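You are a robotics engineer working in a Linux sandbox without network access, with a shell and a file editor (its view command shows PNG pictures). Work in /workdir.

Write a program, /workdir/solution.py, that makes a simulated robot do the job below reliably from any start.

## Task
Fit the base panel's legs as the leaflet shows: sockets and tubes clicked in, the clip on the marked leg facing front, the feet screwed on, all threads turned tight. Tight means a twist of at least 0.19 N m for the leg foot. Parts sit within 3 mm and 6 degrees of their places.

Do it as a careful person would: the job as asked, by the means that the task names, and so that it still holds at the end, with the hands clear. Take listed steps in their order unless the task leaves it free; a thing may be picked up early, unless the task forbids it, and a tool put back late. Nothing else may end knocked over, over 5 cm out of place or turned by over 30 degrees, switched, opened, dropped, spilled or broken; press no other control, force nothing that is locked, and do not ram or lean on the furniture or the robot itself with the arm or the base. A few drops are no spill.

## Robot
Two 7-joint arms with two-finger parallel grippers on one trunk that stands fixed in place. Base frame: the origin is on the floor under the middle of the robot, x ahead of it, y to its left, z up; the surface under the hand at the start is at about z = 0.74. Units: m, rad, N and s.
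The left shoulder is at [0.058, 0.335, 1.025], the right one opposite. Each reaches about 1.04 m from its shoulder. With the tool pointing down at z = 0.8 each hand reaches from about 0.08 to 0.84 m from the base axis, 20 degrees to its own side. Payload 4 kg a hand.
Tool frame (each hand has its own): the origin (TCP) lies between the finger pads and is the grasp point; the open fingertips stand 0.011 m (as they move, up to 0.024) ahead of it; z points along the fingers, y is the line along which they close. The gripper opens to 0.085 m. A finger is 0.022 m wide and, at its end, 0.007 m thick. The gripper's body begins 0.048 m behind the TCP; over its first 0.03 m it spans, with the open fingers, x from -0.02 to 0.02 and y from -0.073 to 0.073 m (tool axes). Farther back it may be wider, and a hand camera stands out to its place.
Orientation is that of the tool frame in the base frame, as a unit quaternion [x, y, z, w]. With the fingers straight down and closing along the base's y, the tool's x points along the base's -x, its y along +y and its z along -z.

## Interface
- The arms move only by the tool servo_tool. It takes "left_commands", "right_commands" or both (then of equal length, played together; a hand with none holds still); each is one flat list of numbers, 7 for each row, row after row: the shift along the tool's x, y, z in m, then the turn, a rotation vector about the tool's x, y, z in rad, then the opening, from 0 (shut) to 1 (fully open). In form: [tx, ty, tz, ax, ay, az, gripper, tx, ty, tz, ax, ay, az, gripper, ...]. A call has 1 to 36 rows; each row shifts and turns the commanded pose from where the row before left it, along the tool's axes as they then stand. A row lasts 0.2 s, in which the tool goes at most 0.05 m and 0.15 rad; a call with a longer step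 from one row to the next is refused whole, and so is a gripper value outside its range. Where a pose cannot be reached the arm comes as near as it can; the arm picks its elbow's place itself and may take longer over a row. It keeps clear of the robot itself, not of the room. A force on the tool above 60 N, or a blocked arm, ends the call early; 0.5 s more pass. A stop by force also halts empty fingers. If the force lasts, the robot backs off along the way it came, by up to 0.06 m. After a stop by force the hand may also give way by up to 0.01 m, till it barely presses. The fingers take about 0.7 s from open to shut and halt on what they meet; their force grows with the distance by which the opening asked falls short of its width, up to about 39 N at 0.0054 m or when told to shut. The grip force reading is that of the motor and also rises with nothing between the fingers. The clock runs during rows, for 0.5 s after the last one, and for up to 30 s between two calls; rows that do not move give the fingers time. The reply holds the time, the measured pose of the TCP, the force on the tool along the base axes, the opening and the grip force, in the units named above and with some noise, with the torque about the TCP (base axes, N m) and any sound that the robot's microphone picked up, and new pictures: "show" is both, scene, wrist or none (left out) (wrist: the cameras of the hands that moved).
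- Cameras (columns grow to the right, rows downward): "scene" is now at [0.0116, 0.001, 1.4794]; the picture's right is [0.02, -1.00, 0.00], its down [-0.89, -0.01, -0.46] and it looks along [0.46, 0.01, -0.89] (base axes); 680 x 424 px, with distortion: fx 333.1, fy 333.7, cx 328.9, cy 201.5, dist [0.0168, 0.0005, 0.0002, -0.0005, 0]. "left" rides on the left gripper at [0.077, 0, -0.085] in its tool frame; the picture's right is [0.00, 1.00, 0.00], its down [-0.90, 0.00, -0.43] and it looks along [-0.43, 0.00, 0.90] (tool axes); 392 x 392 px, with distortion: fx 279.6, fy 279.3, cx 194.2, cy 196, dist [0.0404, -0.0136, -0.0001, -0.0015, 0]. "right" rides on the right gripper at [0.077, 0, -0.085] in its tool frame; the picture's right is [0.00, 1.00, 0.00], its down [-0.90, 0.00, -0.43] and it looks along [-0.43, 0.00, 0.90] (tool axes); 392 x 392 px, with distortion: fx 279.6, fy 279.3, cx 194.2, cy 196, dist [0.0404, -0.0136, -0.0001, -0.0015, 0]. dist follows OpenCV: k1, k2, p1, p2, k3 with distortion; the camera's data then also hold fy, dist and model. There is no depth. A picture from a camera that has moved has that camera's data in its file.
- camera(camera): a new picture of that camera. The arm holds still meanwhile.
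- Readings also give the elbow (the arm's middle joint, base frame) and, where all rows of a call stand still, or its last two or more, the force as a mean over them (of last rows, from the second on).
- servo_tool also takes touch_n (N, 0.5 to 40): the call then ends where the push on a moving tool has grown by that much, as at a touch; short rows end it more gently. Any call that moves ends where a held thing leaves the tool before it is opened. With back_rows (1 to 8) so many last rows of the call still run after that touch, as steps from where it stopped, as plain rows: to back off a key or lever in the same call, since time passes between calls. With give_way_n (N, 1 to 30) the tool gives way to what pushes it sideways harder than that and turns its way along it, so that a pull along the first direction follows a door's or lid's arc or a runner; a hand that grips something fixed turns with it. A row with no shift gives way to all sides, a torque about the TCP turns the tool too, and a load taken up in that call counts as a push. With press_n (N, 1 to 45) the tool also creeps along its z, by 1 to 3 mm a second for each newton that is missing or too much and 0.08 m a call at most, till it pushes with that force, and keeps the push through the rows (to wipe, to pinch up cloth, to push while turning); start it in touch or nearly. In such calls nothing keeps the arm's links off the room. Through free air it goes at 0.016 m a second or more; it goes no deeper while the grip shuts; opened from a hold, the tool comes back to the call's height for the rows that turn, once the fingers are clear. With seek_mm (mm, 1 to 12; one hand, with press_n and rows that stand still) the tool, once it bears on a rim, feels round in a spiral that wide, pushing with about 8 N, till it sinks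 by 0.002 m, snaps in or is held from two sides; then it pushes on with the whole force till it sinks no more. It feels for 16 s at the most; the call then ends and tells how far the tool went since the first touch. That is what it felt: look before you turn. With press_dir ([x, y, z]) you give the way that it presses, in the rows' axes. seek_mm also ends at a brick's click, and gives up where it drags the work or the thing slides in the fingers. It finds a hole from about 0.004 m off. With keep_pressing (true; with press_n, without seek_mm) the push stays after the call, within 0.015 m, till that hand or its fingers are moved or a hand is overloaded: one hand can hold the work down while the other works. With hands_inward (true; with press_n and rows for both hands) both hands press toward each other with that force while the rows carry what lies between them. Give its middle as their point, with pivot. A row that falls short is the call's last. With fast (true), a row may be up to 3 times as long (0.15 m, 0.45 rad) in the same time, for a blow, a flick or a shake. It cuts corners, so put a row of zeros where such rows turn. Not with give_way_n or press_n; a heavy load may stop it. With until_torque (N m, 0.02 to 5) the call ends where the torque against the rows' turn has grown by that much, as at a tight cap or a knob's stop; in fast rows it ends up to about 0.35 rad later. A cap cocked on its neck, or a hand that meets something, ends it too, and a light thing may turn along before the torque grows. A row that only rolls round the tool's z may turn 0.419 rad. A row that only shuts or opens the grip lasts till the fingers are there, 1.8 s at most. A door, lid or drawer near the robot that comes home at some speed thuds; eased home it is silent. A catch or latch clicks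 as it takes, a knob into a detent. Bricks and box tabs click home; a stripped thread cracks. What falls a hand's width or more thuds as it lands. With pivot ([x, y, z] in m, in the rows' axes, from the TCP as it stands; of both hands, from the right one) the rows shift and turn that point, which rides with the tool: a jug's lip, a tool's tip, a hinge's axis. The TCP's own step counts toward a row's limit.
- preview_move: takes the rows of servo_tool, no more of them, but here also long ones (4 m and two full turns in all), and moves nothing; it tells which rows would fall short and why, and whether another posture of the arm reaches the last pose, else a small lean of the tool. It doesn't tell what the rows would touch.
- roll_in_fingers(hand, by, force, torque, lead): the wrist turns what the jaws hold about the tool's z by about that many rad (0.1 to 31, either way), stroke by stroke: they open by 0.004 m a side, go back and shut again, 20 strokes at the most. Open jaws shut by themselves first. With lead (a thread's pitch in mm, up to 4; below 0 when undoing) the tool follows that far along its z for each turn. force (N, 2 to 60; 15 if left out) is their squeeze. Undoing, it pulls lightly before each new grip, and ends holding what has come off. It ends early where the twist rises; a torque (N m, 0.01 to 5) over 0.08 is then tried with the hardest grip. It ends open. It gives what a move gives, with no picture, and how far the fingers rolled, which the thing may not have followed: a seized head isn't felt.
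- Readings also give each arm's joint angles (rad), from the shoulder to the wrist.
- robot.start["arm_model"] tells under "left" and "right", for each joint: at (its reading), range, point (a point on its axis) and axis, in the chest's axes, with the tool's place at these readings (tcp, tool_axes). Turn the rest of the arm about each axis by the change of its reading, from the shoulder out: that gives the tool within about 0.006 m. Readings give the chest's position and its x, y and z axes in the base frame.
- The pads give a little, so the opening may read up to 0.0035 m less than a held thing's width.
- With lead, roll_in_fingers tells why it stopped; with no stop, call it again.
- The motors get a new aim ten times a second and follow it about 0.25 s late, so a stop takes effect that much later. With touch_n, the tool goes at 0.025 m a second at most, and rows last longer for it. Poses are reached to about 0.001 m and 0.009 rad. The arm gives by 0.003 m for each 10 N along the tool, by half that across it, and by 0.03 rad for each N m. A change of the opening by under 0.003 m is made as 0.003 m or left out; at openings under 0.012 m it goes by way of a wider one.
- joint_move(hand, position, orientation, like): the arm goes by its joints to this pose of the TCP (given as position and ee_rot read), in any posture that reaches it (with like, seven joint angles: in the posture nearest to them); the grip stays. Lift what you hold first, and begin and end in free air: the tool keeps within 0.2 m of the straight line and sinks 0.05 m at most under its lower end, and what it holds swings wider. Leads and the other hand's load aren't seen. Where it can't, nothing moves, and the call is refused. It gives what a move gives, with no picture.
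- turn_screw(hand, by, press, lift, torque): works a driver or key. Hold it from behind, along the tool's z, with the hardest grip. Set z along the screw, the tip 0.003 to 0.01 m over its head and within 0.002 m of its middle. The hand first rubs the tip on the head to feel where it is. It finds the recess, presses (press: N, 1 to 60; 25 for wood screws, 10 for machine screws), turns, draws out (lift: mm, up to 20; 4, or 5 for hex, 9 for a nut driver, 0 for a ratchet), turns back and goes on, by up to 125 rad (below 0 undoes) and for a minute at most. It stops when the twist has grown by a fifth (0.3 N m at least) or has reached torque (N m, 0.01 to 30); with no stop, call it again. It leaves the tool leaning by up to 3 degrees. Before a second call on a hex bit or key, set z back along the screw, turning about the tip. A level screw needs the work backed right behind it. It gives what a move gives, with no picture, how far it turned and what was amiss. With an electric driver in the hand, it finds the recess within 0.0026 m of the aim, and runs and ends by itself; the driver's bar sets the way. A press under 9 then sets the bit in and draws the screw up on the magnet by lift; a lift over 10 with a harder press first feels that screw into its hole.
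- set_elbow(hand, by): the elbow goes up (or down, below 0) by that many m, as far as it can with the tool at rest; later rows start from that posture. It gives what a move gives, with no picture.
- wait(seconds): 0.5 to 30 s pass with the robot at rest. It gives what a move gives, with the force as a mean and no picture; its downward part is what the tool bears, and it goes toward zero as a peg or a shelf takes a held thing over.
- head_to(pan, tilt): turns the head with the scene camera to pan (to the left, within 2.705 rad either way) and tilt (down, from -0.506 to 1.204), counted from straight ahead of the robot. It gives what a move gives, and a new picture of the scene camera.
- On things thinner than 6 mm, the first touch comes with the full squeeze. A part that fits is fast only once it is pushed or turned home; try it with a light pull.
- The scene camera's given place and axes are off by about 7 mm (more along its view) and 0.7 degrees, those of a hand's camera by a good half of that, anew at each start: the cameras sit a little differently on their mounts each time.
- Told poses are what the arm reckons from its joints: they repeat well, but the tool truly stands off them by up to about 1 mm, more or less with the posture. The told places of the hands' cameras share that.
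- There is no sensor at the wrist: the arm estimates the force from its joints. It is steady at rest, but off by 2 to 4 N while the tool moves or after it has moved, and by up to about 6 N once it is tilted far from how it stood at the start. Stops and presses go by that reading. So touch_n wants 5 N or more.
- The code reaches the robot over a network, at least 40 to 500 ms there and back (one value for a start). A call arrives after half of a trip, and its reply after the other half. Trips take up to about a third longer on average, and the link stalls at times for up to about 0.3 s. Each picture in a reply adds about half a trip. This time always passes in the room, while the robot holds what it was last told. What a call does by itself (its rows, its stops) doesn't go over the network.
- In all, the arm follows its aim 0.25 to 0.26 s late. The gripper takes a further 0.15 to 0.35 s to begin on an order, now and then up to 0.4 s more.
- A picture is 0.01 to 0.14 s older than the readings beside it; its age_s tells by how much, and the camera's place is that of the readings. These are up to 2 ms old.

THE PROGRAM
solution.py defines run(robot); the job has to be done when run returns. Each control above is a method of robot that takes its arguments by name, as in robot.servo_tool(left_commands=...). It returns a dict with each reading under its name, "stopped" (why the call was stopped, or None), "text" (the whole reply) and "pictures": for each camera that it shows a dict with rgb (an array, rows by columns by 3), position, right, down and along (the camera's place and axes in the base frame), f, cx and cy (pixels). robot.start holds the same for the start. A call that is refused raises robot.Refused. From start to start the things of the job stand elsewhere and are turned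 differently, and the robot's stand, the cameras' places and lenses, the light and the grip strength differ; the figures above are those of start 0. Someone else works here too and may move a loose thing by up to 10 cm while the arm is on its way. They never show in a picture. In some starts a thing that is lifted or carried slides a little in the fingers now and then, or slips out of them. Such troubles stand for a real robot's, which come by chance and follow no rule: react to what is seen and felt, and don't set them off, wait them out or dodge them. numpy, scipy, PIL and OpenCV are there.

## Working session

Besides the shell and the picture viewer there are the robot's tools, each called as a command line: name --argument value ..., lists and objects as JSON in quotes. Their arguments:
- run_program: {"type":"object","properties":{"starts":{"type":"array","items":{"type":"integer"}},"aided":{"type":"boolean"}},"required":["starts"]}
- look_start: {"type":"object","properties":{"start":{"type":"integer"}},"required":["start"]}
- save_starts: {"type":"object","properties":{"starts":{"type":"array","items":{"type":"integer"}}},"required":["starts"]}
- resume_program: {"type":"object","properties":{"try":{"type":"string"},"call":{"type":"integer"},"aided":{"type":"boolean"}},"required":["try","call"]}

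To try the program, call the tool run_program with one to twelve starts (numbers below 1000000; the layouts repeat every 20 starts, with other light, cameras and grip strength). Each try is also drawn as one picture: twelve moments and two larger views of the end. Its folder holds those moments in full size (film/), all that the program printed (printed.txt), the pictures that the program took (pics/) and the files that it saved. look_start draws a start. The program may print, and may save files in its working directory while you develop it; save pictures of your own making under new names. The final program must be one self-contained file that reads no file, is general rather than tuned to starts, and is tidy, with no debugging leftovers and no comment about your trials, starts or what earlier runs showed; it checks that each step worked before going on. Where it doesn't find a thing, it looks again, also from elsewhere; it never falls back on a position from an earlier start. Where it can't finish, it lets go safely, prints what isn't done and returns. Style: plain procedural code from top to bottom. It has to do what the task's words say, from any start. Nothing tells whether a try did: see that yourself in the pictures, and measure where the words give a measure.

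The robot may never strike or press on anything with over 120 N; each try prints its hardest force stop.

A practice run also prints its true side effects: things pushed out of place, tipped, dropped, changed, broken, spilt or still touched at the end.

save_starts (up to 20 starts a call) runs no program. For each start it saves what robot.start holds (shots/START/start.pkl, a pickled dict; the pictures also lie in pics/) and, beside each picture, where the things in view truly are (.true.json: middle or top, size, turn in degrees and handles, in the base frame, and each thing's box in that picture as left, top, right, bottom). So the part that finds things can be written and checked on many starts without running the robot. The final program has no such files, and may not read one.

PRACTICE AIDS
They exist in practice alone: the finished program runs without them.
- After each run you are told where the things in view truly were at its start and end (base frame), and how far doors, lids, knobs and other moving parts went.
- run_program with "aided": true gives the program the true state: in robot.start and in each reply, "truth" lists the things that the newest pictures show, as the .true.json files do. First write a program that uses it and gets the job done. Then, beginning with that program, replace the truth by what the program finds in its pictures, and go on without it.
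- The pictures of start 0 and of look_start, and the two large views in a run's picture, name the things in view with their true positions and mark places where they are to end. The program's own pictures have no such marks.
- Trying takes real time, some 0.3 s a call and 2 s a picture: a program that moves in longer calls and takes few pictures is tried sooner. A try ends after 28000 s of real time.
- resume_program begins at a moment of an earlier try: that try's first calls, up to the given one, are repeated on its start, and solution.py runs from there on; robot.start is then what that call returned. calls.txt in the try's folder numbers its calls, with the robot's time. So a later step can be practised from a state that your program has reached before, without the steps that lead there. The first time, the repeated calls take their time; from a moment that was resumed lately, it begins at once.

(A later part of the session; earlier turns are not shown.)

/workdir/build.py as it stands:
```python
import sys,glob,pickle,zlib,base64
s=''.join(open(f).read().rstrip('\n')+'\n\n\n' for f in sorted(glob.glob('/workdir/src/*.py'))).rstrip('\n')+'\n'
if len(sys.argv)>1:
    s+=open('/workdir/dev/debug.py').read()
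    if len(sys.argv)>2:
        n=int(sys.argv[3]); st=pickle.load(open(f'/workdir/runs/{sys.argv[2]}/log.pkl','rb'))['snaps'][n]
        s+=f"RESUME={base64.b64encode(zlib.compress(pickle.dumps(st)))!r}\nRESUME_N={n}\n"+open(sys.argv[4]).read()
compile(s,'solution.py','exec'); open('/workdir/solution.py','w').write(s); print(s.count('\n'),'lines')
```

run_program --starts '[207,208,216,316,465,306,450,485,374,305,466,402]' --aided true

```text
start 207: the program ran to its end; ended at 1552 s after 596 calls; force stops 0; side effects: none; picture: runs/072_start207/film.png
truly, at the start (base frame, m): unit base panel middle [0.486, 0.04, 0.749], turned -88.0 degrees; leg clip middle [0.571, 0.458, 0.751], turned -48.0 degrees; leg socket middle [0.317, 0.39, 0.761], turned -76.0 degrees; leg tube middle [0.613, 0.304, 0.79], turned -59.0 degrees; leg foot middle [0.454, -0.426, 0.764], turned 57.0 degrees; leg socket middle [0.337, 0.308, 0.761], turned -76.0 degrees; leg tube middle [0.605, -0.198, 0.79], turned -73.0 degrees; leg foot middle [0.318, -0.364, 0.759], turned -11.0 degrees; leg socket middle [0.4, 0.41, 0.761], turned -76.0 degrees; leg tube middle [0.622, 0.37, 0.79], turned -100.0 degrees; leg foot middle [0.494, -0.206, 0.759], turned -95.0 degrees; leg socket middle [0.42, 0.328, 0.761], turned -76.0 degrees; leg tube middle [0.691, -0.346, 0.756], turned -12.0 degrees; leg foot middle [0.545, -0.306, 0.764], turned -44.0 degrees; foot board middle [0.376, -0.253, 0.752], turned -90.0 degrees; socket board middle [0.368, 0.359, 0.746], turned -76.0 degrees
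truly, at the end (base frame, m): unit base panel middle [0.487, 0.04, 0.749], turned -88.0 degrees; leg clip middle [0.383, 0.172, 0.797], turned -88.0 degrees; leg socket middle [0.573, 0.178, 0.767], turned 92.0 degrees; leg tube middle [0.573, 0.178, 0.813], turned 71.0 degrees; leg foot middle [0.573, 0.178, 0.865], turned -127.0 degrees; leg socket middle [0.401, -0.097, 0.767], turned -89.0 degrees; leg tube middle [0.393, 0.172, 0.813], turned -144.0 degrees; leg foot middle [0.393, 0.172, 0.865], turned 116.0 degrees; leg socket middle [0.393, 0.172, 0.767], turned 92.0 degrees; leg tube middle [0.401, -0.097, 0.813], turned 177.0 degrees; leg foot middle [0.581, -0.092, 0.865], turned 10.0 degrees; leg socket middle [0.581, -0.092, 0.767], turned -88.0 degrees; leg tube middle [0.581, -0.092, 0.813], turned -166.0 degrees; leg foot middle [0.401, -0.097, 0.865], turned -28.0 degrees; socket board middle [0.368, 0.359, 0.746], turned -76.0 degrees
Setback: the clip is not home.
Setback: the foot has slipped out of the fingers.
All sockets, tubes, the clip and the feet are fitted.
fitted 13 t 1552.2 calls 596

start 208: the program ran to its end; ended at 1583 s after 565 calls; force stops 0; side effects: none; picture: runs/072_start208/film.png
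truly, at the start (base frame, m): unit base panel middle [0.499, 0.061, 0.749], turned 177.0 degrees; leg clip middle [0.7, 0.393, 0.751], turned -73.0 degrees; leg socket middle [0.333, 0.396, 0.761], turned -87.0 degrees; leg tube middle [0.672, 0.278, 0.79], turned -74.0 degrees; leg foot middle [0.455, -0.156, 0.764], turned 93.0 degrees; leg socket middle [0.337, 0.311, 0.761], turned -87.0 degrees; leg tube middle [0.633, -0.215, 0.756], turned -157.0 degrees; leg foot middle [0.403, -0.312, 0.767], turned -90.0 degrees; leg socket middle [0.418, 0.4, 0.761], turned -87.0 degrees; leg tube middle [0.609, 0.305, 0.756], turned 78.0 degrees; leg foot middle [0.611, -0.382, 0.764], turned -6.0 degrees; leg socket middle [0.422, 0.315, 0.761], turned -87.0 degrees; leg tube middle [0.6, -0.288, 0.79], turned -101.0 degrees; leg foot middle [0.51, -0.444, 0.764], turned 144.0 degrees; socket board middle [0.378, 0.355, 0.746], turned -87.0 degrees; foot board middle [0.445, -0.27, 0.752], turned -90.0 degrees
truly, at the end (base frame, m): unit base panel middle [0.5, 0.061, 0.749], turned 177.0 degrees; leg clip middle [0.64, 0.153, 0.797], turned 177.0 degrees; leg socket middle [0.36, -0.022, 0.767], turned 177.0 degrees; leg tube middle [0.36, -0.022, 0.813], turned 123.0 degrees; leg foot middle [0.37, 0.158, 0.865], turned 177.0 degrees; leg socket middle [0.37, 0.158, 0.767], turned -3.0 degrees; leg tube middle [0.37, 0.158, 0.813], turned -145.0 degrees; leg foot middle [0.639, 0.144, 0.865], turned -11.0 degrees; leg socket middle [0.639, 0.144, 0.767], turned -3.0 degrees; leg tube middle [0.639, 0.144, 0.813], turned 71.0 degrees; leg foot middle [0.36, -0.022, 0.865], turned 35.0 degrees; leg socket middle [0.63, -0.036, 0.767], turned 177.0 degrees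; leg tube middle [0.63, -0.036, 0.813], turned -70.0 degrees; leg foot middle [0.63, -0.036, 0.865], turned 178.0 degrees; socket board middle [0.378, 0.355, 0.746], turned -87.0 degrees
Setback: the fingers have missed the clip.
All sockets, tubes, the clip and the feet are fitted.
fitted 13 t 1583.0 calls 565

start 216: the program ran to its end; ended at 1442 s after 531 calls; force stops 0; side effects: none; picture: runs/072_start216/film.png
truly, at the start (base frame, m): unit base panel middle [0.422, -0.012, 0.749], turned -95.0 degrees; leg clip middle [0.575, 0.39, 0.751], turned 66.0 degrees; leg socket middle [0.335, 0.353, 0.761], turned -108.0 degrees; leg tube middle [0.525, 0.24, 0.79], turned -72.0 degrees; leg foot middle [0.282, -0.306, 0.767], turned -90.0 degrees; leg socket middle [0.309, 0.272, 0.761], turned -108.0 degrees; leg tube middle [0.612, -0.26, 0.79], turned -98.0 degrees; leg foot middle [0.282, -0.391, 0.767], turned -90.0 degrees; leg socket middle [0.416, 0.327, 0.761], turned -108.0 degrees; leg tube middle [0.563, 0.296, 0.79], turned -95.0 degrees; leg foot middle [0.633, -0.331, 0.764], turned 17.0 degrees; leg socket middle [0.39, 0.246, 0.761], turned -108.0 degrees; leg tube middle [0.522, -0.337, 0.756], turned -157.0 degrees; leg foot middle [0.532, -0.446, 0.764], turned 170.0 degrees; socket board middle [0.363, 0.3, 0.746], turned -108.0 degrees; leaflet middle [0.773, 0.03, 0.873], turned -107.0 degrees
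truly, at the end (base frame, m): unit base panel middle [0.422, -0.012, 0.749], turned -95.0 degrees; leg clip middle [0.335, 0.131, 0.797], turned -95.0 degrees; leg socket middle [0.345, 0.131, 0.767], turned -95.0 degrees; leg tube middle [0.499, -0.154, 0.813], turned -157.0 degrees; leg foot middle [0.32, -0.138, 0.865], turned 83.0 degrees; leg socket middle [0.32, -0.138, 0.767], turned -96.0 degrees; leg tube middle [0.345, 0.131, 0.813], turned 20.0 degrees; leg foot middle [0.345, 0.131, 0.865], turned -29.0 degrees; leg socket middle [0.499, -0.154, 0.767], turned -95.0 degrees; leg tube middle [0.524, 0.114, 0.813], turned -136.0 degrees; leg foot middle [0.499, -0.154, 0.865], turned -79.0 degrees; leg socket middle [0.524, 0.114, 0.767], turned -95.0 degrees; leg tube middle [0.32, -0.138, 0.813], turned 36.0 degrees; leg foot middle [0.524, 0.114, 0.865], turned 11.0 degrees; foot board middle [0.324, -0.348, 0.752], turned -90.0 degrees
Setback: the clip is not home.
All sockets, tubes, the clip and the feet are fitted.
fitted 13 t 1441.4 calls 531

start 316: the program ran to its end; ended at 1638 s after 593 calls; force stops 0; side effects: none; picture: runs/072_start316/film.png
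truly, at the start (base frame, m): unit base panel middle [0.422, -0.012, 0.749], turned -95.0 degrees; leg clip middle [0.575, 0.39, 0.751], turned 66.0 degrees; leg socket middle [0.335, 0.353, 0.761], turned -108.0 degrees; leg tube middle [0.525, 0.24, 0.79], turned -72.0 degrees; leg foot middle [0.282, -0.306, 0.767], turned -90.0 degrees; leg socket middle [0.309, 0.272, 0.761], turned -108.0 degrees; leg tube middle [0.612, -0.26, 0.79], turned -98.0 degrees; leg foot middle [0.282, -0.391, 0.767], turned -90.0 degrees; leg socket middle [0.416, 0.327, 0.761], turned -108.0 degrees; leg tube middle [0.563, 0.296, 0.79], turned -95.0 degrees; leg foot middle [0.633, -0.331, 0.764], turned 17.0 degrees; leg socket middle [0.39, 0.246, 0.761], turned -108.0 degrees; leg tube middle [0.522, -0.337, 0.756], turned -157.0 degrees; leg foot middle [0.532, -0.446, 0.764], turned 170.0 degrees; socket board middle [0.363, 0.3, 0.746], turned -108.0 degrees; foot board middle [0.324, -0.348, 0.752], turned -90.0 degrees
truly, at the end (base frame, m): unit base panel middle [0.422, -0.012, 0.749], turned -95.0 degrees; leg clip middle [0.335, 0.132, 0.797], turned -94.0 degrees; leg socket middle [0.524, 0.115, 0.767], turned 85.0 degrees; leg tube middle [0.321, -0.138, 0.813], turned 27.0 degrees; leg foot middle [0.321, -0.138, 0.865], turned -161.0 degrees; leg socket middle [0.345, 0.131, 0.767], turned -95.0 degrees; leg tube middle [0.5, -0.154, 0.813], turned 168.0 degrees; leg foot middle [0.345, 0.131, 0.865], turned -47.0 degrees; leg socket middle [0.321, -0.138, 0.767], turned 85.0 degrees; leg tube middle [0.524, 0.115, 0.813], turned 171.0 degrees; leg foot middle [0.5, -0.154, 0.865], turned -74.0 degrees; leg socket middle [0.5, -0.154, 0.767], turned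 -95.0 degrees; leg tube middle [0.345, 0.131, 0.813], turned -51.0 degrees; leg foot middle [0.524, 0.115, 0.865], turned -57.0 degrees; foot board middle [0.324, -0.348, 0.752], turned -90.0 degrees
Setback: the socket has slipped out of the fingers.
Setback: the fingers have missed the clip.
Setback: the clip is not home.
All sockets, tubes, the clip and the feet are fitted.
fitted 13 t 1638.0 calls 593

start 465: the program ran to its end; ended at 1492 s after 516 calls; force stops 0; side effects: none; picture: runs/072_start465/film.png
truly, at the start (base frame, m): unit base panel middle [0.447, 0.038, 0.749], turned -86.0 degrees; leg clip middle [0.552, 0.445, 0.751], turned -69.0 degrees; leg socket middle [0.35, 0.4, 0.761], turned -108.0 degrees; leg tube middle [0.604, 0.269, 0.79], turned -73.0 degrees; leg foot middle [0.428, -0.373, 0.764], turned 104.0 degrees; leg socket middle [0.325, 0.319, 0.761], turned -108.0 degrees; leg tube middle [0.599, -0.21, 0.756], turned -26.0 degrees; leg foot middle [0.298, -0.39, 0.764], turned 128.0 degrees; leg socket middle [0.431, 0.374, 0.761], turned -108.0 degrees; leg tube middle [0.579, 0.346, 0.79], turned -66.0 degrees; leg foot middle [0.4, -0.226, 0.767], turned -91.0 degrees; leg socket middle [0.406, 0.293, 0.761], turned -108.0 degrees; leg tube middle [0.542, -0.383, 0.756], turned 167.0 degrees; leg foot middle [0.606, -0.307, 0.764], turned -123.0 degrees; foot board middle [0.357, -0.267, 0.752], turned -91.0 degrees; socket board middle [0.378, 0.347, 0.746], turned -108.0 degrees
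truly, at the end (base frame, m): unit base panel middle [0.447, 0.038, 0.749], turned -87.0 degrees; leg clip middle [0.34, 0.167, 0.797], turned -87.0 degrees; leg socket middle [0.365, -0.102, 0.767], turned -87.0 degrees; leg tube middle [0.35, 0.167, 0.813], turned -55.0 degrees; leg foot middle [0.35, 0.167, 0.865], turned 63.0 degrees; leg socket middle [0.35, 0.167, 0.767], turned 93.0 degrees; leg tube middle [0.545, -0.092, 0.813], turned -130.0 degrees; leg foot middle [0.365, -0.102, 0.865], turned -111.0 degrees; leg socket middle [0.545, -0.092, 0.767], turned -87.0 degrees; leg tube middle [0.365, -0.102, 0.813], turned 135.0 degrees; leg foot middle [0.529, 0.178, 0.865], turned 34.0 degrees; leg socket middle [0.529, 0.178, 0.767], turned -87.0 degrees; leg tube middle [0.529, 0.178, 0.813], turned 10.0 degrees; leg foot middle [0.545, -0.092, 0.865], turned -5.0 degrees; socket board middle [0.378, 0.347, 0.746], turned -108.0 degrees
All sockets, tubes, the clip and the feet are fitted.
fitted 13 t 1491.7 calls 516

start 306: the program ran to its end; ended at 1490 s after 571 calls; force stops 0; side effects: none; picture: runs/072_start306/film.png
truly, at the start (base frame, m): unit base panel middle [0.47, 0.045, 0.749], turned -86.0 degrees; leg clip middle [0.569, 0.464, 0.751], turned -65.0 degrees; leg socket middle [0.299, 0.379, 0.761], turned -92.0 degrees; leg tube middle [0.55, 0.296, 0.79], turned -105.0 degrees; leg foot middle [0.292, -0.297, 0.764], turned -95.0 degrees; leg socket middle [0.296, 0.294, 0.761], turned -92.0 degrees; leg tube middle [0.517, -0.181, 0.79], turned -78.0 degrees; leg foot middle [0.372, -0.412, 0.764], turned 50.0 degrees; leg socket middle [0.384, 0.376, 0.761], turned -92.0 degrees; leg tube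 middle [0.465, 0.271, 0.79], turned -98.0 degrees; leg foot middle [0.659, -0.229, 0.764], turned -39.0 degrees; leg socket middle [0.381, 0.292, 0.761], turned -92.0 degrees; leg tube middle [0.534, -0.306, 0.756], turned 173.0 degrees; leg foot middle [0.473, -0.382, 0.764], turned -175.0 degrees; foot board middle [0.385, -0.25, 0.752], turned -86.0 degrees; socket board middle [0.34, 0.335, 0.746], turned -92.0 degrees
truly, at the end (base frame, m): unit base panel middle [0.47, 0.046, 0.749], turned -87.0 degrees; leg clip middle [0.363, 0.175, 0.797], turned -87.0 degrees; leg socket middle [0.388, -0.094, 0.767], turned 93.0 degrees; leg tube middle [0.373, 0.176, 0.813], turned -142.0 degrees; leg foot middle [0.553, 0.186, 0.865], turned 95.0 degrees; leg socket middle [0.373, 0.176, 0.767], turned 93.0 degrees; leg tube middle [0.388, -0.094, 0.813], turned 45.0 degrees; leg foot middle [0.373, 0.176, 0.865], turned -117.0 degrees; leg socket middle [0.553, 0.186, 0.767], turned -87.0 degrees; leg tube middle [0.568, -0.084, 0.813], turned -179.0 degrees; leg foot middle [0.568, -0.084, 0.865], turned -122.0 degrees; leg socket middle [0.568, -0.084, 0.767], turned -87.0 degrees; leg tube middle [0.553, 0.186, 0.813], turned 39.0 degrees; leg foot middle [0.388, -0.094, 0.865], turned -78.0 degrees; socket board middle [0.34, 0.335, 0.746], turned -92.0 degrees
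Setback: the clip is not home.
Setback: the foot is not where it was.
All sockets, tubes, the clip and the feet are fitted.
fitted 13 t 1490.1 calls 571

start 450: the program ran to its end; ended at 1622 s after 628 calls; force stops 0; side effects: none; picture: runs/072_start450/film.png
truly, at the start (base frame, m): unit base panel middle [0.387, 0.016, 0.749], turned -91.0 degrees; leg clip middle [0.486, 0.456, 0.751], turned -66.0 degrees; leg socket middle [0.274, 0.379, 0.761], turned -90.0 degrees; leg tube middle [0.494, 0.267, 0.756], turned 106.0 degrees; leg foot middle [0.464, -0.282, 0.759], turned -58.0 degrees; leg socket middle [0.274, 0.294, 0.761], turned -90.0 degrees; leg tube middle [0.49, -0.213, 0.757], turned 122.0 degrees; leg foot middle [0.246, -0.3, 0.764], turned 14.0 degrees; leg socket middle [0.359, 0.38, 0.761], turned -90.0 degrees; leg tube middle [0.512, 0.362, 0.756], turned 167.0 degrees; leg foot middle [0.248, -0.394, 0.764], turned 175.0 degrees; leg socket middle [0.359, 0.295, 0.761], turned -90.0 degrees; leg tube middle [0.593, -0.383, 0.756], turned 111.0 degrees; leg foot middle [0.502, -0.391, 0.764], turned 155.0 degrees; socket board middle [0.316, 0.337, 0.746], turned -90.0 degrees; foot board middle [0.345, -0.27, 0.752], turned -90.0 degrees
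truly, at the end (base frame, m): unit base panel middle [0.387, 0.016, 0.749], turned -92.0 degrees; leg clip middle [0.292, 0.155, 0.797], turned -93.0 degrees; leg socket middle [0.301, 0.154, 0.767], turned 88.0 degrees; leg tube middle [0.301, 0.154, 0.813], turned -82.0 degrees; leg foot middle [0.481, 0.149, 0.865], turned -20.0 degrees; leg socket middle [0.294, -0.116, 0.767], turned -91.0 degrees; leg tube middle [0.294, -0.116, 0.813], turned -93.0 degrees; leg foot middle [0.294, -0.116, 0.865], turned -98.0 degrees; leg socket middle [0.481, 0.149, 0.767], turned -92.0 degrees; leg tube middle [0.481, 0.149, 0.813], turned 57.0 degrees; leg foot middle [0.301, 0.154, 0.865], turned -161.0 degrees; leg socket middle [0.474, -0.121, 0.767], turned -92.0 degrees; leg tube middle [0.474, -0.121, 0.813], turned -146.0 degrees; leg foot middle [0.474, -0.121, 0.865], turned 67.0 degrees; socket board middle [0.316, 0.337, 0.746], turned -90.0 degrees
Setback: no tube is in sight and in reach.
Setback: the clip is not home.
All sockets, tubes, the clip and the feet are fitted.
fitted 13 t 1621.6 calls 628

start 485: the program ran to its end; ended at 1836 s after 710 calls; force stops 0; side effects: none; picture: runs/072_start485/film.png
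truly, at the start (base frame, m): unit base panel middle [0.447, 0.038, 0.749], turned -86.0 degrees; leg clip middle [0.552, 0.445, 0.751], turned -69.0 degrees; leg socket middle [0.35, 0.4, 0.761], turned -108.0 degrees; leg tube middle [0.604, 0.269, 0.79], turned -73.0 degrees; leg foot middle [0.428, -0.373, 0.764], turned 104.0 degrees; leg socket middle [0.325, 0.319, 0.761], turned -108.0 degrees; leg tube middle [0.599, -0.21, 0.756], turned -26.0 degrees; leg foot middle [0.298, -0.39, 0.764], turned 128.0 degrees; leg socket middle [0.431, 0.374, 0.761], turned -108.0 degrees; leg tube middle [0.579, 0.346, 0.79], turned -66.0 degrees; leg foot middle [0.4, -0.226, 0.767], turned -91.0 degrees; leg socket middle [0.406, 0.293, 0.761], turned -108.0 degrees; leg tube middle [0.542, -0.383, 0.756], turned 167.0 degrees; leg foot middle [0.606, -0.307, 0.764], turned -123.0 degrees; foot board middle [0.357, -0.267, 0.752], turned -91.0 degrees; socket board middle [0.378, 0.347, 0.746], turned -108.0 degrees
truly, at the end (base frame, m): unit base panel middle [0.448, 0.038, 0.749], turned -86.0 degrees; leg clip middle [0.34, 0.166, 0.797], turned -87.0 degrees; leg socket middle [0.367, -0.103, 0.767], turned -86.0 degrees; leg tube middle [0.367, -0.103, 0.813], turned -158.0 degrees; leg foot middle [0.367, -0.103, 0.865], turned 168.0 degrees; leg socket middle [0.35, 0.166, 0.767], turned -86.0 degrees; leg tube middle [0.529, 0.178, 0.813], turned 80.0 degrees; leg foot middle [0.547, -0.091, 0.865], turned 40.0 degrees; leg socket middle [0.547, -0.091, 0.767], turned -86.0 degrees; leg tube middle [0.35, 0.166, 0.813], turned -31.0 degrees; leg foot middle [0.529, 0.178, 0.865], turned -100.0 degrees; leg socket middle [0.529, 0.178, 0.767], turned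 -86.0 degrees; leg tube middle [0.547, -0.091, 0.813], turned -153.0 degrees; leg foot middle [0.35, 0.166, 0.865], turned 36.0 degrees; socket board middle [0.378, 0.347, 0.746], turned -108.0 degrees
Setback: the tube has slipped out of the fingers.
Setback: the foot has slipped out of the fingers.
Setback: the foot has slipped out of the fingers.
All sockets, tubes, the clip and the feet are fitted.
fitted 13 t 1836.3 calls 710

start 374: the program ran to its end; ended at 1384 s after 545 calls; force stops 0; side effects: none; picture: runs/072_start374/film.png
truly, at the start (base frame, m): unit base panel middle [0.406, -0.08, 0.749], turned -93.0 degrees; leg clip middle [0.606, 0.335, 0.751], turned 42.0 degrees; leg socket middle [0.337, 0.32, 0.761], turned -103.0 degrees; leg tube middle [0.642, 0.163, 0.756], turned -95.0 degrees; leg foot middle [0.305, -0.361, 0.767], turned -82.0 degrees; leg socket middle [0.317, 0.238, 0.761], turned -103.0 degrees; leg tube middle [0.566, -0.308, 0.79], turned -99.0 degrees; leg foot middle [0.297, -0.519, 0.759], turned -144.0 degrees; leg socket middle [0.419, 0.301, 0.761], turned -103.0 degrees; leg tube middle [0.585, 0.202, 0.79], turned -80.0 degrees; leg foot middle [0.513, -0.386, 0.764], turned -111.0 degrees; leg socket middle [0.4, 0.218, 0.761], turned -103.0 degrees; leg tube middle [0.499, -0.308, 0.79], turned -104.0 degrees; leg foot middle [0.52, -0.529, 0.764], turned 158.0 degrees; socket board middle [0.368, 0.269, 0.746], turned -103.0 degrees; leaflet middle [0.726, -0.194, 0.873], turned -93.0 degrees
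truly, at the end (base frame, m): unit base panel middle [0.409, -0.098, 0.749], turned -97.0 degrees; leg clip middle [0.327, 0.048, 0.797], turned -97.0 degrees; leg socket middle [0.482, -0.243, 0.767], turned 83.0 degrees; leg tube middle [0.515, 0.025, 0.813], turned 23.0 degrees; leg foot middle [0.303, -0.221, 0.865], turned -174.0 degrees; leg socket middle [0.303, -0.221, 0.767], turned -97.0 degrees; leg tube middle [0.482, -0.243, 0.813], turned 160.0 degrees; leg foot middle [0.515, 0.025, 0.865], turned -95.0 degrees; leg socket middle [0.337, 0.047, 0.767], turned 83.0 degrees; leg tube middle [0.337, 0.047, 0.813], turned -121.0 degrees; leg foot middle [0.337, 0.047, 0.865], turned -28.0 degrees; leg socket middle [0.515, 0.025, 0.767], turned -97.0 degrees; leg tube middle [0.303, -0.221, 0.813], turned -28.0 degrees; leg foot middle [0.482, -0.243, 0.865], turned -89.0 degrees; foot board middle [0.353, -0.397, 0.752], turned -82.0 degrees
Setback: the clip has slipped out of the fingers.
Setback: the clip is not home.
All sockets, tubes, the clip and the feet are fitted.
fitted 13 t 1384.0 calls 545

start 305: the program ran to its end; ended at 1936 s after 725 calls; force stops 0; side effects: none; picture: runs/072_start305/film.png
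truly, at the start (base frame, m): unit base panel middle [0.447, 0.038, 0.749], turned -86.0 degrees; leg clip middle [0.552, 0.445, 0.751], turned -69.0 degrees; leg socket middle [0.35, 0.4, 0.761], turned -108.0 degrees; leg tube middle [0.604, 0.269, 0.79], turned -73.0 degrees; leg foot middle [0.428, -0.373, 0.764], turned 104.0 degrees; leg socket middle [0.325, 0.319, 0.761], turned -108.0 degrees; leg tube middle [0.599, -0.21, 0.756], turned -26.0 degrees; leg foot middle [0.298, -0.39, 0.764], turned 128.0 degrees; leg socket middle [0.431, 0.374, 0.761], turned -108.0 degrees; leg tube middle [0.579, 0.346, 0.79], turned -66.0 degrees; leg foot middle [0.4, -0.226, 0.767], turned -91.0 degrees; leg socket middle [0.406, 0.293, 0.761], turned -108.0 degrees; leg tube middle [0.542, -0.383, 0.756], turned 167.0 degrees; leg foot middle [0.606, -0.307, 0.764], turned -123.0 degrees; foot board middle [0.357, -0.267, 0.752], turned -91.0 degrees; socket board middle [0.378, 0.347, 0.746], turned -108.0 degrees
truly, at the end (base frame, m): unit base panel middle [0.448, 0.038, 0.749], turned -87.0 degrees; leg clip middle [0.341, 0.167, 0.797], turned -87.0 degrees; leg socket middle [0.35, 0.167, 0.767], turned 93.0 degrees; leg tube middle [0.35, 0.167, 0.813], turned 32.0 degrees; leg foot middle [0.366, -0.102, 0.865], turned -67.0 degrees; leg socket middle [0.366, -0.102, 0.767], turned -87.0 degrees; leg tube middle [0.546, -0.092, 0.813], turned 67.0 degrees; leg foot middle [0.35, 0.167, 0.865], turned 77.0 degrees; leg socket middle [0.53, 0.178, 0.767], turned -87.0 degrees; leg tube middle [0.53, 0.178, 0.813], turned 60.0 degrees; leg foot middle [0.53, 0.178, 0.865], turned -61.0 degrees; leg socket middle [0.546, -0.092, 0.767], turned -87.0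 degrees; leg tube middle [0.366, -0.102, 0.813], turned -11.0 degrees; leg foot middle [0.546, -0.092, 0.865], turned 154.0 degrees; socket board middle [0.378, 0.347, 0.746], turned -108.0 degrees
Setback: the fingers have missed the tube.
Setback: the tube has slipped out of the fingers.
Setback: the hand has no room there.
Setback: the hand has no room there.
Setback: the foot has slipped out of the fingers.
Setback: the clip is not home.
All sockets, tubes, the clip and the feet are fitted.
fitted 13 t 1935.7 calls 725

start 466: the program ran to its end; ended at 1459 s after 546 calls; force stops 0; side effects: none; picture: runs/072_start466/film.png
truly, at the start (base frame, m): unit base panel middle [0.47, 0.045, 0.749], turned -87.0 degrees; leg clip middle [0.569, 0.464, 0.751], turned -65.0 degrees; leg socket middle [0.299, 0.379, 0.761], turned -92.0 degrees; leg tube middle [0.55, 0.296, 0.79], turned -105.0 degrees; leg foot middle [0.292, -0.297, 0.764], turned -95.0 degrees; leg socket middle [0.296, 0.294, 0.761], turned -92.0 degrees; leg tube middle [0.517, -0.182, 0.79], turned -78.0 degrees; leg foot middle [0.372, -0.412, 0.764], turned 50.0 degrees; leg socket middle [0.384, 0.376, 0.761], turned -92.0 degrees; leg tube middle [0.465, 0.271, 0.79], turned -98.0 degrees; leg foot middle [0.658, -0.229, 0.764], turned -39.0 degrees; leg socket middle [0.381, 0.291, 0.761], turned -92.0 degrees; leg tube middle [0.534, -0.307, 0.756], turned 173.0 degrees; leg foot middle [0.473, -0.382, 0.764], turned -175.0 degrees; leaflet middle [0.763, 0.138, 0.873], turned -98.0 degrees; foot board middle [0.385, -0.25, 0.752], turned -86.0 degrees
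truly, at the end (base frame, m): unit base panel middle [0.471, 0.044, 0.749], turned -86.0 degrees; leg clip middle [0.363, 0.172, 0.797], turned -88.0 degrees; leg socket middle [0.39, -0.097, 0.767], turned 94.0 degrees; leg tube middle [0.57, -0.085, 0.813], turned 108.0 degrees; leg foot middle [0.552, 0.185, 0.865], turned 146.0 degrees; leg socket middle [0.373, 0.173, 0.767], turned 94.0 degrees; leg tube middle [0.373, 0.173, 0.813], turned -20.0 degrees; leg foot middle [0.39, -0.097, 0.865], turned 148.0 degrees; leg socket middle [0.552, 0.185, 0.767], turned 94.0 degrees; leg tube middle [0.39, -0.097, 0.813], turned 101.0 degrees; leg foot middle [0.373, 0.173, 0.865], turned 153.0 degrees; leg socket middle [0.57, -0.085, 0.767], turned -86.0 degrees; leg tube middle [0.552, 0.185, 0.813], turned -53.0 degrees; leg foot middle [0.57, -0.085, 0.865], turned 168.0 degrees; socket board middle [0.34, 0.335, 0.746], turned -92.0 degrees
Setback: the tube has slipped out of the fingers.
All sockets, tubes, the clip and the feet are fitted.
fitted 13 t 1459.3 calls 546

start 402: the program ran to its end; ended at 1800 s after 577 calls; force stops 0; side effects: none; picture: runs/072_start402/film.png
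truly, at the start (base frame, m): unit base panel middle [0.426, 0.036, 0.749], turned -93.0 degrees; leg clip middle [0.555, 0.45, 0.751], turned -58.0 degrees; leg socket middle [0.273, 0.371, 0.761], turned -73.0 degrees; leg tube middle [0.576, 0.291, 0.79], turned -81.0 degrees; leg foot middle [0.263, -0.222, 0.767], turned -91.0 degrees; leg socket middle [0.298, 0.29, 0.761], turned -73.0 degrees; leg tube middle [0.502, -0.251, 0.79], turned -78.0 degrees; leg foot middle [0.299, -0.428, 0.764], turned -88.0 degrees; leg socket middle [0.354, 0.396, 0.761], turned -73.0 degrees; leg tube middle [0.46, 0.33, 0.756], turned 89.0 degrees; leg foot middle [0.348, -0.223, 0.767], turned -91.0 degrees; leg socket middle [0.379, 0.314, 0.761], turned -73.0 degrees; leg tube middle [0.618, -0.259, 0.756], turned -10.0 degrees; leg foot middle [0.496, -0.381, 0.764], turned -85.0 degrees; foot board middle [0.305, -0.265, 0.752], turned -91.0 degrees; socket board middle [0.326, 0.343, 0.746], turned -73.0 degrees
truly, at the end (base frame, m): unit base panel middle [0.426, 0.036, 0.749], turned -93.0 degrees; leg clip middle [0.334, 0.177, 0.797], turned -93.0 degrees; leg socket middle [0.344, 0.176, 0.767], turned -94.0 degrees; leg tube middle [0.523, 0.166, 0.813], turned 35.0 degrees; leg foot middle [0.523, 0.166, 0.865], turned 176.0 degrees; leg socket middle [0.328, -0.093, 0.767], turned -93.0 degrees; leg tube middle [0.344, 0.176, 0.813], turned -127.0 degrees; leg foot middle [0.328, -0.093, 0.865], turned -169.0 degrees; leg socket middle [0.523, 0.166, 0.767], turned -93.0 degrees; leg tube middle [0.508, -0.104, 0.813], turned -49.0 degrees; leg foot middle [0.344, 0.176, 0.865], turned 143.0 degrees; leg socket middle [0.508, -0.104, 0.767], turned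 87.0 degrees; leg tube middle [0.328, -0.093, 0.813], turned -133.0 degrees; leg foot middle [0.508, -0.104, 0.865], turned 28.0 degrees; socket board middle [0.326, 0.343, 0.746], turned -73.0 degrees
Setback: the socket has slipped out of the fingers.
Setback: the tube has slipped out of the fingers.
All sockets, tubes, the clip and the feet are fitted.
fitted 13 t 1799.6 calls 577
```

```bash
cd /workdir && sed -n 1,400p src/z_run.py
```

```text
# ---------------------------------------------------------------- the job

def make_room(kind):
    """Moves a loose part aside that lies close to one of this kind, so that the fingers get at that."""
    pairs = [(spacing(other, part), other)
             for part in loose_parts(kind) for other in state["loose"] if other is not part]
    for distance, part in sorted(pairs, key=lambda pair: pair[0]):
        grasp = choose_grasp(part, [], list(SIDE)) if distance < 0.09 else None
        if grasp is not None:
            take(part, [], grasp)
            put_down()
            return
    raise Setback(f"no {kind} is in sight and in reach")


def fit_next(kind):
    """Takes one more part of this kind to a leg; those that lie awkwardly go first, while there is a choice of legs."""
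    examine_new(kind)
    legs = open_legs(kind)
    plans = [(choose_grasp(part, legs, list(SIDE)), part) for part in loose_parts(kind)]
    plans = [(grasp["total"] - 6 * (grasp["leg"] is not None and tilt(part["pose"]) > 0.5), grasp, part)
             for grasp, part in plans if grasp is not None]
    if not plans:
        make_room(kind)
        return
    _, grasp, part = min(plans, key=lambda plan: plan[0])
    state["failed"].append(grasp["tool"])
    take(part, legs, grasp)
    state["failed"].pop()
    bring_to_leg(legs)


def back_off():
    """Gets the working hand clear after a setback; a part that stands on its leg is left there."""
    if state["hand"]:
        if state["held"] and state["pending"]:
            let_go()
        elif not state["held"] and state["opening"] == 0:
            set_grip(0.065)
        lift(APPROACH if state["aim"][2, 3] < SAFE_HEIGHT - APPROACH else 0)


def empty_hand():
    if state["held"]:
        use_hand(state["held"]["hand"])
        put_down()


def undone():
    """The kinds of the parts that are not yet fast, in the leaflet's order."""
    return [kind for kind in COUNT for _ in range(unfitted(kind) + (kind in (state["pending"] or ())))]


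def work():
    """Fits one part after another; after a setback it looks the table over and goes on from what it sees.

    The work on the feet may turn the clip, so that is looked at once more at the end.
    """
    setbacks, upset = 0, False
    for _ in range(100):
        kind = (undone() or ["clip"])[0]
        try:
            if upset:
                back_off()
            if state["marked"] is None:
                first_survey()
            elif upset:
                survey(kind, thorough=setbacks % 3 == 2)
                empty_hand()
            upset = False
            if not undone():
                check_clip(0.07)
                return
            if state["pending"] is None:
                fit_next(kind)
            if state["pending"] is not None:
                make_fast(*state["pending"])
                setbacks = 0
        except Setback as setback:
            print(f"Setback: {setback}.")
            setbacks, upset = setbacks + 1, True
            if setbacks > 9:
                return


def run(robot):
    state.update(robot=robot, reading=dict(robot.start), chest=np.array(robot.start["chest position"]), table=0.74,
                 mounts={}, casts={}, panel=None, top=None, marked=None, furniture=[], boards=[], loose=[],
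                 fitted={}, pending=None, failed=[], hand=None, held=None, opening=FULL_OPENING, clicked=False)
    for hand in SIDE:
        state["hand"] = hand
        state["aim"] = tool_pose()
        slide(shift(-0.08, 0, SAFE_HEIGHT - state["aim"][2, 3]) @ state["aim"])
        swing_to(PARKED)
    state["hand"] = None

    work()

    for step in (back_off, empty_hand, park):
        with suppress(Setback):
            step()
    missing = ", ".join(f"{undone().count(kind)} x {kind}" for kind in COUNT if kind in undone())
    print(f"Not fitted: {missing}." if missing else "All sockets, tubes, the clip and the feet are fitted.")
```

```bash
cd /workdir && cat src/j_act.py
```

```text
# ---------------------------------------------------------------- taking and putting down

def shut_on(held):
    set_grip(0)
    if abs(reading("grip_width") - held["width"]) > 0.004:
        set_grip(held["width"] + held["spare"])
        raise Setback(f"the fingers have missed the {held['kind']}")
    state["held"] = held


def close_on(kind, grasp):
    """Comes down on a part from above its grasp pose and shuts the fingers on it."""
    if np.dot((1, 0.05), apart(backed(grasp["tool"], APPROACH), state["aim"])) > 0.015:
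        go(backed(grasp["tool"], APPROACH))
    set_grip(grasp["width"] + grasp["spare"])
    slide(backed(grasp["tool"], 0.045))
    slide(backed(grasp["tool"], 0.03))
    if slide(grasp["tool"], 0.005, touch_n=8) and apart(grasp["tool"], tool_pose())[0] > 0.004:
        raise Setback(f"the fingers have met something on their way to the {kind}")
    shut_on(dict(grasp, kind=kind))
    state["held"]["grip"] = inv(tool_pose()) @ grasp["tool"] @ grasp["grip"]


def let_go():
    width, state["held"] = state["held"]["width"], None
    set_grip(width + SPARE_OPENING)


def take(part, legs, grasp):
    """Looks at a part from the side and from above, lifts it and sees how it sits in the fingers."""
    def regrasp(near):
        found = choose_grasp(part, legs, [state["hand"]], near)
        if found is None:
            raise Setback(f"the {kind} can't be gripped where it is")
        return found

    kind, known = part["kind"], dict(part)
    use_hand(grasp["hand"])
    if kind == "tube" and np.sin(tilt(part["pose"])) > 0.7:
        axis = np.arctan2(part["pose"][1, 2], part["pose"][0, 2])
        views = looks_at([(middle_of(part), (axis, axis + np.pi), 45, 0.24)])
    else:
        views = looks_at([(middle_of(part), lean_and_twist(grasp["tool"])[1] + np.radians((-80, 80)), 30)])
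    views = views or [look_at(middle_of(part), np.radians(np.arange(0, 360, 45)))]
    bearing = lean_and_twist(state["aim"])[1]
    first = refit(part, views, [other for other in known_parts() if other is not part])
    if first is None or first["merit"] < 0.7:
        views += looks_at([(middle_of(part), bearing + np.radians((-90, 90)), 30)])
    part = locate(known, views)
    if kind == "tube" and not way_round(views[0], part):
        views += looks_at([(middle_of(part), bearing + np.pi, 45, 0.24)])
        part = locate(known, views)
    grasp = regrasp(None)
    go(backed(grasp["tool"], APPROACH))
    views.append(look())
    part = locate(known, views)
    grasp = regrasp(grasp["tool"])
    close_on(kind, grasp)
    state["loose"] = [other for other in state["loose"] if other is not part]
    lift(0.1 if kind == "socket" else APPROACH, 0.015)
    view = look()
    see_grip(view)
    if kind == "socket" and tilt(part["pose"]) < 0.1:
        see_pegs(view, part["pose"])


def put_down():
    """Lays the held part on a free spot, as upright and as handy for the next grasp as may be."""
    held, others = state["held"], known_parts()
    poses, costs = restings(held["kind"], held, free_spots(state["hand"], others), others)
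    if not np.isfinite(costs.min()):
        raise Setback(f"there is no place to put the {held['kind']} down")
    pose = poses[costs.argmin()]
    tool = pose @ inv(held["grip"])
    go(shift(z=0.04) @ tool)
    slide(shift(z=0.012) @ tool)
    slide(shift(z=-0.004) @ tool, 0.003, touch_n=6)
    state["loose"].append(dict(kind=held["kind"], pose=pose, merit=1, odds=1, views=0, examined=tilt(pose) < 0.01))
    let_go()
    lift(APPROACH)


def lay_aside(part):
    """Lifts a part that has just been seen and puts it down elsewhere."""
    grasp = choose_grasp(part, [], list(SIDE))
    if grasp is None:
        raise Setback(f"the {part['kind']} can't be laid aside")
    use_hand(grasp["hand"])
    close_on(part["kind"], grasp)
    lift(APPROACH, 0.015)
    see_grip(look())
    put_down()


# ---------------------------------------------------------------- setting parts on their legs

# Between which heights over its seat a part seems to stand when it has found its way in.
ENTERED = {"socket": (-0.01, 0.006), "tube": (-0.01, 0.012), "clip": (-0.01, 0.05), "foot": (0.005, 0.019)}


def height_over(home):
    return (tool_pose() @ state["held"]["grip"])[2, 3] - home[2, 3]


def press(force, rows, detour=(), **options):
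    """Pushes the held part straight down with this force, first along the detour and then for so many rows at rest."""
    poses = [shift(*offset) @ state["aim"] for offset in detour] + [state["aim"]] * rows
    play(poses, press_n=force, press_dir=(state["aim"][:3, :3].T @ -UP).tolist(), **options)


def hover(leg, twist):
    """Brings the held part above and beside its leg, to where the hand's camera sees past it."""
    kind = state["held"]["kind"]
    mouth = shift(z=MOUTH_HEIGHT[kind]) @ seat(kind, leg)
    tool = mouth @ spin(twist) @ inv(state["held"]["grip"])
    ahead = unit(tool[:3, 0] * (1, 1, 0))
    offsets = block((-0.05, -0.03, 0, 0.04), (0, -0.05, 0.05), (0.03, 0.05, 0.08, 0.12))
    tools = frame(pos=offsets @ [ahead, np.cross(UP, ahead), UP]) @ tool
    marks = np.vstack([apply(mouth, disc(0.022, 0)), apply(seat("socket", leg), disc(0.035, 0))])[::3]
    go(easiest(tools, 8 * norm(offsets, axis=1) - 4 * share_in_sight(tools, marks, balls_now()), balls_now()))


def is_in(home, margin=0.0):
    """Whether the held part has clicked, or has gone down far enough and not beside its seat."""
    low, high = ENTERED[state["held"]["kind"]]
    beside = norm((tool_pose() @ state["held"]["grip"] - home)[:2, 3])
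    return state["clicked"] or (low < height_over(home) < high - margin and beside < 0.008)


def lower(home, tool):
    """Lowers the held part onto its seat from just over the mouth; if it catches, with a light push and a stir."""
    kind = state["held"]["kind"]
    lowest = shift(z=CLIP_DROP if kind == "clip" else -0.003) @ tool
    slide(shift(z=MOUTH_HEIGHT[kind] + 0.005) @ tool)
    slide(lowest, 0.0015 if kind == "foot" else 0.003, touch_n=7)
    if not is_in(home):
        press(12, 6)
    if not is_in(home, margin=0.0013):
        press(8, 3, detour=disc(0.0015, 0)[::3])
    if kind == "clip" and CLIP_DROP + 0.003 < height_over(home) < MOUTH_HEIGHT[kind] - 0.004:
        slide(shift(z=lowest[2, 3] - state["aim"][2, 3]) @ state["aim"], 0.003, touch_n=12)


def set_in(leg, twist, feel_round):
    """Sets the held part on its leg, turned by the twist. Returns whether it has found its way in.

    A part that catches is aimed anew if it has slid in the fingers or the panel has moved. The clip goes down
    without a touch, so only a picture tells that its leg is still there.
    """
    held, tried = state["held"], None
    kind, mouth = held["kind"], MOUTH_HEIGHT[held["kind"]]
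    for _ in range(3):
        hover(leg, twist)
        view = look()
        see_grip(view)
        home = see_seat(view, kind, leg)
        tool = home @ spin(twist) @ inv(held["grip"])
        if tried is not None and np.dot((1, 0.03), apart(tried, tool)) < 0.002:
            break
        go(shift(z=mouth + 0.016) @ tool)
        state["clicked"], tried = False, tool
        lower(home, tool)
        if feel_round and not is_in(home):
            press(12, 6, seek_mm=3)
        if is_in(home) and (kind != "clip" or feel_round or panel_stays()):
            return True
        lift(mouth + HOVER - height_over(home), 0.01)
    return False


def bring_to_leg(legs):
    """Sets the held part on the handiest of these legs, or puts it down if it can't go to any as it is held."""
    held = state["held"]
    kind = held["kind"]
    for attempt in range(5):
        if kind == "socket" and attempt:
            held["grip"] = held["grip"] @ spin(np.pi / 2)  # its hidden pegs may stand the other way
        cost, leg, twist = min((cost + 0.5 * (leg != held["leg"]), leg, twist)
                               for leg in legs for twist, cost in zip(*fittings(kind, leg, held)))
        if held["leg"] is None or not np.isfinite(cost):
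            put_down()
            return
        held["leg"] = leg
        if set_in(leg, twist, feel_round=attempt > 1):
            state["fitted"][kind, leg], state["pending"] = shift(z=ENTRY_HEIGHT[kind]), (kind, leg)
            return
    raise Setback(f"the {kind} does not go in")


def see_standing(kind, leg, view=None):
    """The offset from its seat in which the part stands on this leg, in this view or else in views from its sides.

    A part that is gone counts as loose again.
    """
    offset = None if view is None else standing(view, kind, leg)
    for x, y, _ in LEGS[leg] * [(-1, 0, 0), (0, -1, 0), (1, 0, 0)]:  # the first two have the panel behind the part
        middle, bearing = apply(seat(kind, leg), [MIDDLE[kind]])[0], heading(state["panel"]) + np.arctan2(y, x)
        for view in looks_at([(middle, bearing, 35)] if offset is None else []):
            track_panel(view)
            offset = standing(view, kind, leg)
    if offset is None:
        del state["fitted"][kind, leg]
        state["pending"] = None
        raise Setback(f"the {kind} is not on its leg")
    return offset


def grip_standing(kind, leg):
    """Takes hold of the part that stands on this leg; of any but the clip with the fingers straight down."""
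    part = dict(kind=kind, pose=seat(kind, leg) @ state["fitted"][kind, leg])
    others = [other for other in known_parts() if (other["kind"], other.get("leg")) != (kind, leg)]
    options = [grasp for grasp in grasps(part, SIDE, others)
               if kind == "clip" or (grasp["fits"] and slant(grasp["tool"]) < 0.02)]
    if not options:
        raise Setback(f"the {kind} can't be gripped on its leg")
    for grasp in options:
        grasp["cost"] += (grasp["hand"] != state["hand"]) + 0.05 * apart(state["aim"], grasp["tool"])[1]
        grasp["cost"] += min(fittings(kind, leg, grasp)[1].min(), 8) if kind == "clip" else 0
    grasp = min(options, key=lambda grasp: grasp["cost"] + 3 * failures_near(grasp))
    state["failed"].append(grasp["tool"])
    use_hand(grasp["hand"])
    go(backed(grasp["tool"], APPROACH))
    view = look()
    home = see_seat(view, kind, leg)
    offset = see_standing(kind, leg, view)
    if kind == "clip" or abs(offset - state["fitted"][kind, leg])[2, 3] > 0.003:
        state["fitted"][kind, leg] = offset
    if kind == "tube" and way_round(view, dict(part, pose=home @ offset)) < 0:
        del state["fitted"][kind, leg]
        state["pending"] = None
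        lay_aside(dict(part, pose=turned_over(part)))
        raise Setback("the tube stood upside down in its socket")
    close_on(kind, dict(grasp, tool=home @ state["fitted"][kind, leg] @ inv(grasp["grip"])))
    state["failed"].pop()


# ---------------------------------------------------------------- making parts fast

TIGHT = 0.5  # N m; 0.19 are asked for, and the reading may be off by 0.3
SLOW_TURN = 2.6  # the last part of the thread, in rad, is turned slowly


def click_home():
    """Presses the held part down, harder and harder, till it is heard to click."""
    for force in (30, 45):
        if not state["clicked"]:
            press(force, 10)
    if not state["clicked"]:
        slide(shift(z=-0.003) @ state["aim"], 0.001)
    press(3, 10)
    if not state["clicked"]:
        raise Setback(f"the {state['held']['kind']} has not clicked in")


def wrist_roll():
    return SIDE[state["hand"]] * reading("joint angles")[6]


def roll_room(direction, limit):
    """How far the hand can roll about the leg till its wrist is at this limit or the furniture is in the way."""
    angles = np.arange(0, 1.08 * (limit - direction * wrist_roll()), 0.05)
    blocked = clearance(hand_balls(FULL_OPENING), state["aim"] @ spin(direction * angles), state["furniture"]) < 0.008
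    return max(angles[~np.maximum.accumulate(blocked)], default=0.0)


def roll_tool(angle, step, **options):
    """Rolls the tool clockwise, following the thread if it holds the foot. Returns why it stopped early, or None."""
    angles = np.linspace(0, angle, int(abs(angle) / step) + 2)[1:]
    lead = np.outer(angles * THREAD_LEAD * bool(state["held"]), UP)
    return play(state["aim"] @ spin(angles) @ frame(pos=lead), **options)


def feels_tight(idle):
    """Turns on in tiny steps and tells whether the twist climbs, or stays, well over its idle reading."""
    twists = [0.0] * 3
    for _ in range(7):
        play([state["aim"] @ spin(0.012)])
        twists.append(reading("moment")[2] - idle)
        if twists[-1] > TIGHT + 0.2 or min(twists[-4:]) > TIGHT:
            return True
    return False


def screw_home(leg):
    """Turns the held foot in, stroke by stroke and slowly at the end, till it is tight."""
    held, idle = state["held"], [reading("moment")[2]]
    to_go = state["fitted"]["foot", leg][2, 3] / THREAD_LEAD
    for _ in range(60):
        fast = to_go > SLOW_TURN + 0.1
        limit = 2.3 if fast else 1.7
        if roll_room(1, limit) < (1.0 if fast else 0.3):
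            let_go()
            roll_tool(-roll_room(-1, limit), 0.4)
            shut_on(held)
        angle, before = min(roll_room(1, limit), to_go - SLOW_TURN if fast else 0.5), wrist_roll()
        if fast:
            stopped = roll_tool(angle, 0.14, until_torque=0.9)
        else:
            stopped = roll_tool(angle, 0.015, until_torque=0.45, press_n=8)
        to_go -= wrist_roll() - before if stopped else angle
        state["fitted"]["foot", leg] = shift(z=max(to_go, 0) * THREAD_LEAD)
        if (stopped or reading("moment")[2] - np.median(idle) > TIGHT) and feels_tight(np.median(idle)):
            if to_go < 2 * np.pi:
                return
            roll_tool(before - wrist_roll() - 0.3, 0.1)
            raise Setback("the foot has jammed in its thread")
        idle.append(reading("moment")[2])
    raise Setback("the foot has not come tight")


def turn_clip(leg):
    """Turns the held clip about its leg toward the front and takes it down, as far as the hand is free to go."""
    held, offset = state["held"], state["fitted"]["clip", leg]
    shares = np.linspace(0, 1, 3 + int(abs(heading(offset)) / 0.05 + abs(offset[2, 3]) / 0.002))
    steps = frame(pos=-np.outer(shares * offset[2, 3], UP)) @ spin(-shares * heading(offset))
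    tools = state["aim"] @ held["grip"] @ steps @ inv(held["grip"])
    things = obstacles([part for part in known_parts() if part.get("leg") != leg])[2:]
    free = np.isfinite(placing_costs(state["hand"], tools, held["width"], APPROACH, things))
    play(tools[np.logical_and.accumulate(free)], touch_n=7)


def check_clip(tolerance):
    """Looks whether the clip, which sits loosely on its leg, is down on its socket and faces the front."""
    leg = state["marked"]
    state["pending"] = ("clip", leg)
    use_hand("left" if seat("clip", leg)[1, 3] > 0 else "right")
    offset = state["fitted"]["clip", leg] = see_standing("clip", leg)
    if offset[2, 3] > 0.005 or abs(heading(offset)) > tolerance:
        raise Setback("the clip is not home")
    state["pending"] = None


def check_foot(view, leg):
    """Sees whether the foot that has come tight is down on its tube."""
    offset = standing(view, "foot", leg)
    if offset is not None and offset[2, 3] > 0.004:
        state["fitted"]["foot", leg], state["pending"] = offset, ("foot", leg)
        raise Setback("the foot is not home")


def make_fast(kind, leg):
    """Brings the part that stands on this leg home, lets go of it and looks at the result."""
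    askew = {"clip": np.inf, "foot": 0.05}.get(kind, 0.25)
    if state["held"] and slant(state["aim"]) > askew and not state["clicked"]:
        let_go()
        lift(APPROACH)
    if not state["held"]:
        grip_standing(kind, leg)
    if kind == "foot":
        screw_home(leg)
    elif kind == "clip":
        turn_clip(leg)
    else:
        click_home()
    state["fitted"][kind, leg] = np.eye(4)
    state.update(pending=(kind, leg) if kind == "clip" else None, clicked=False)
    let_go()
    lift(APPROACH + 0.02)
    if kind == "clip":
        check_clip(0.045)
        return
    view = look()
    track_panel(view)
    if kind == "foot":
        check_foot(view, leg)
```

```bash
cd /workdir && python build.py && python dev/lint.py && cmp solution.py dev/solution_058.py && grep -n "truth\|open(\|pickle\|imwrite\|trace" solution.py
```

```text
2069 lines
[]
unused ['run']
```

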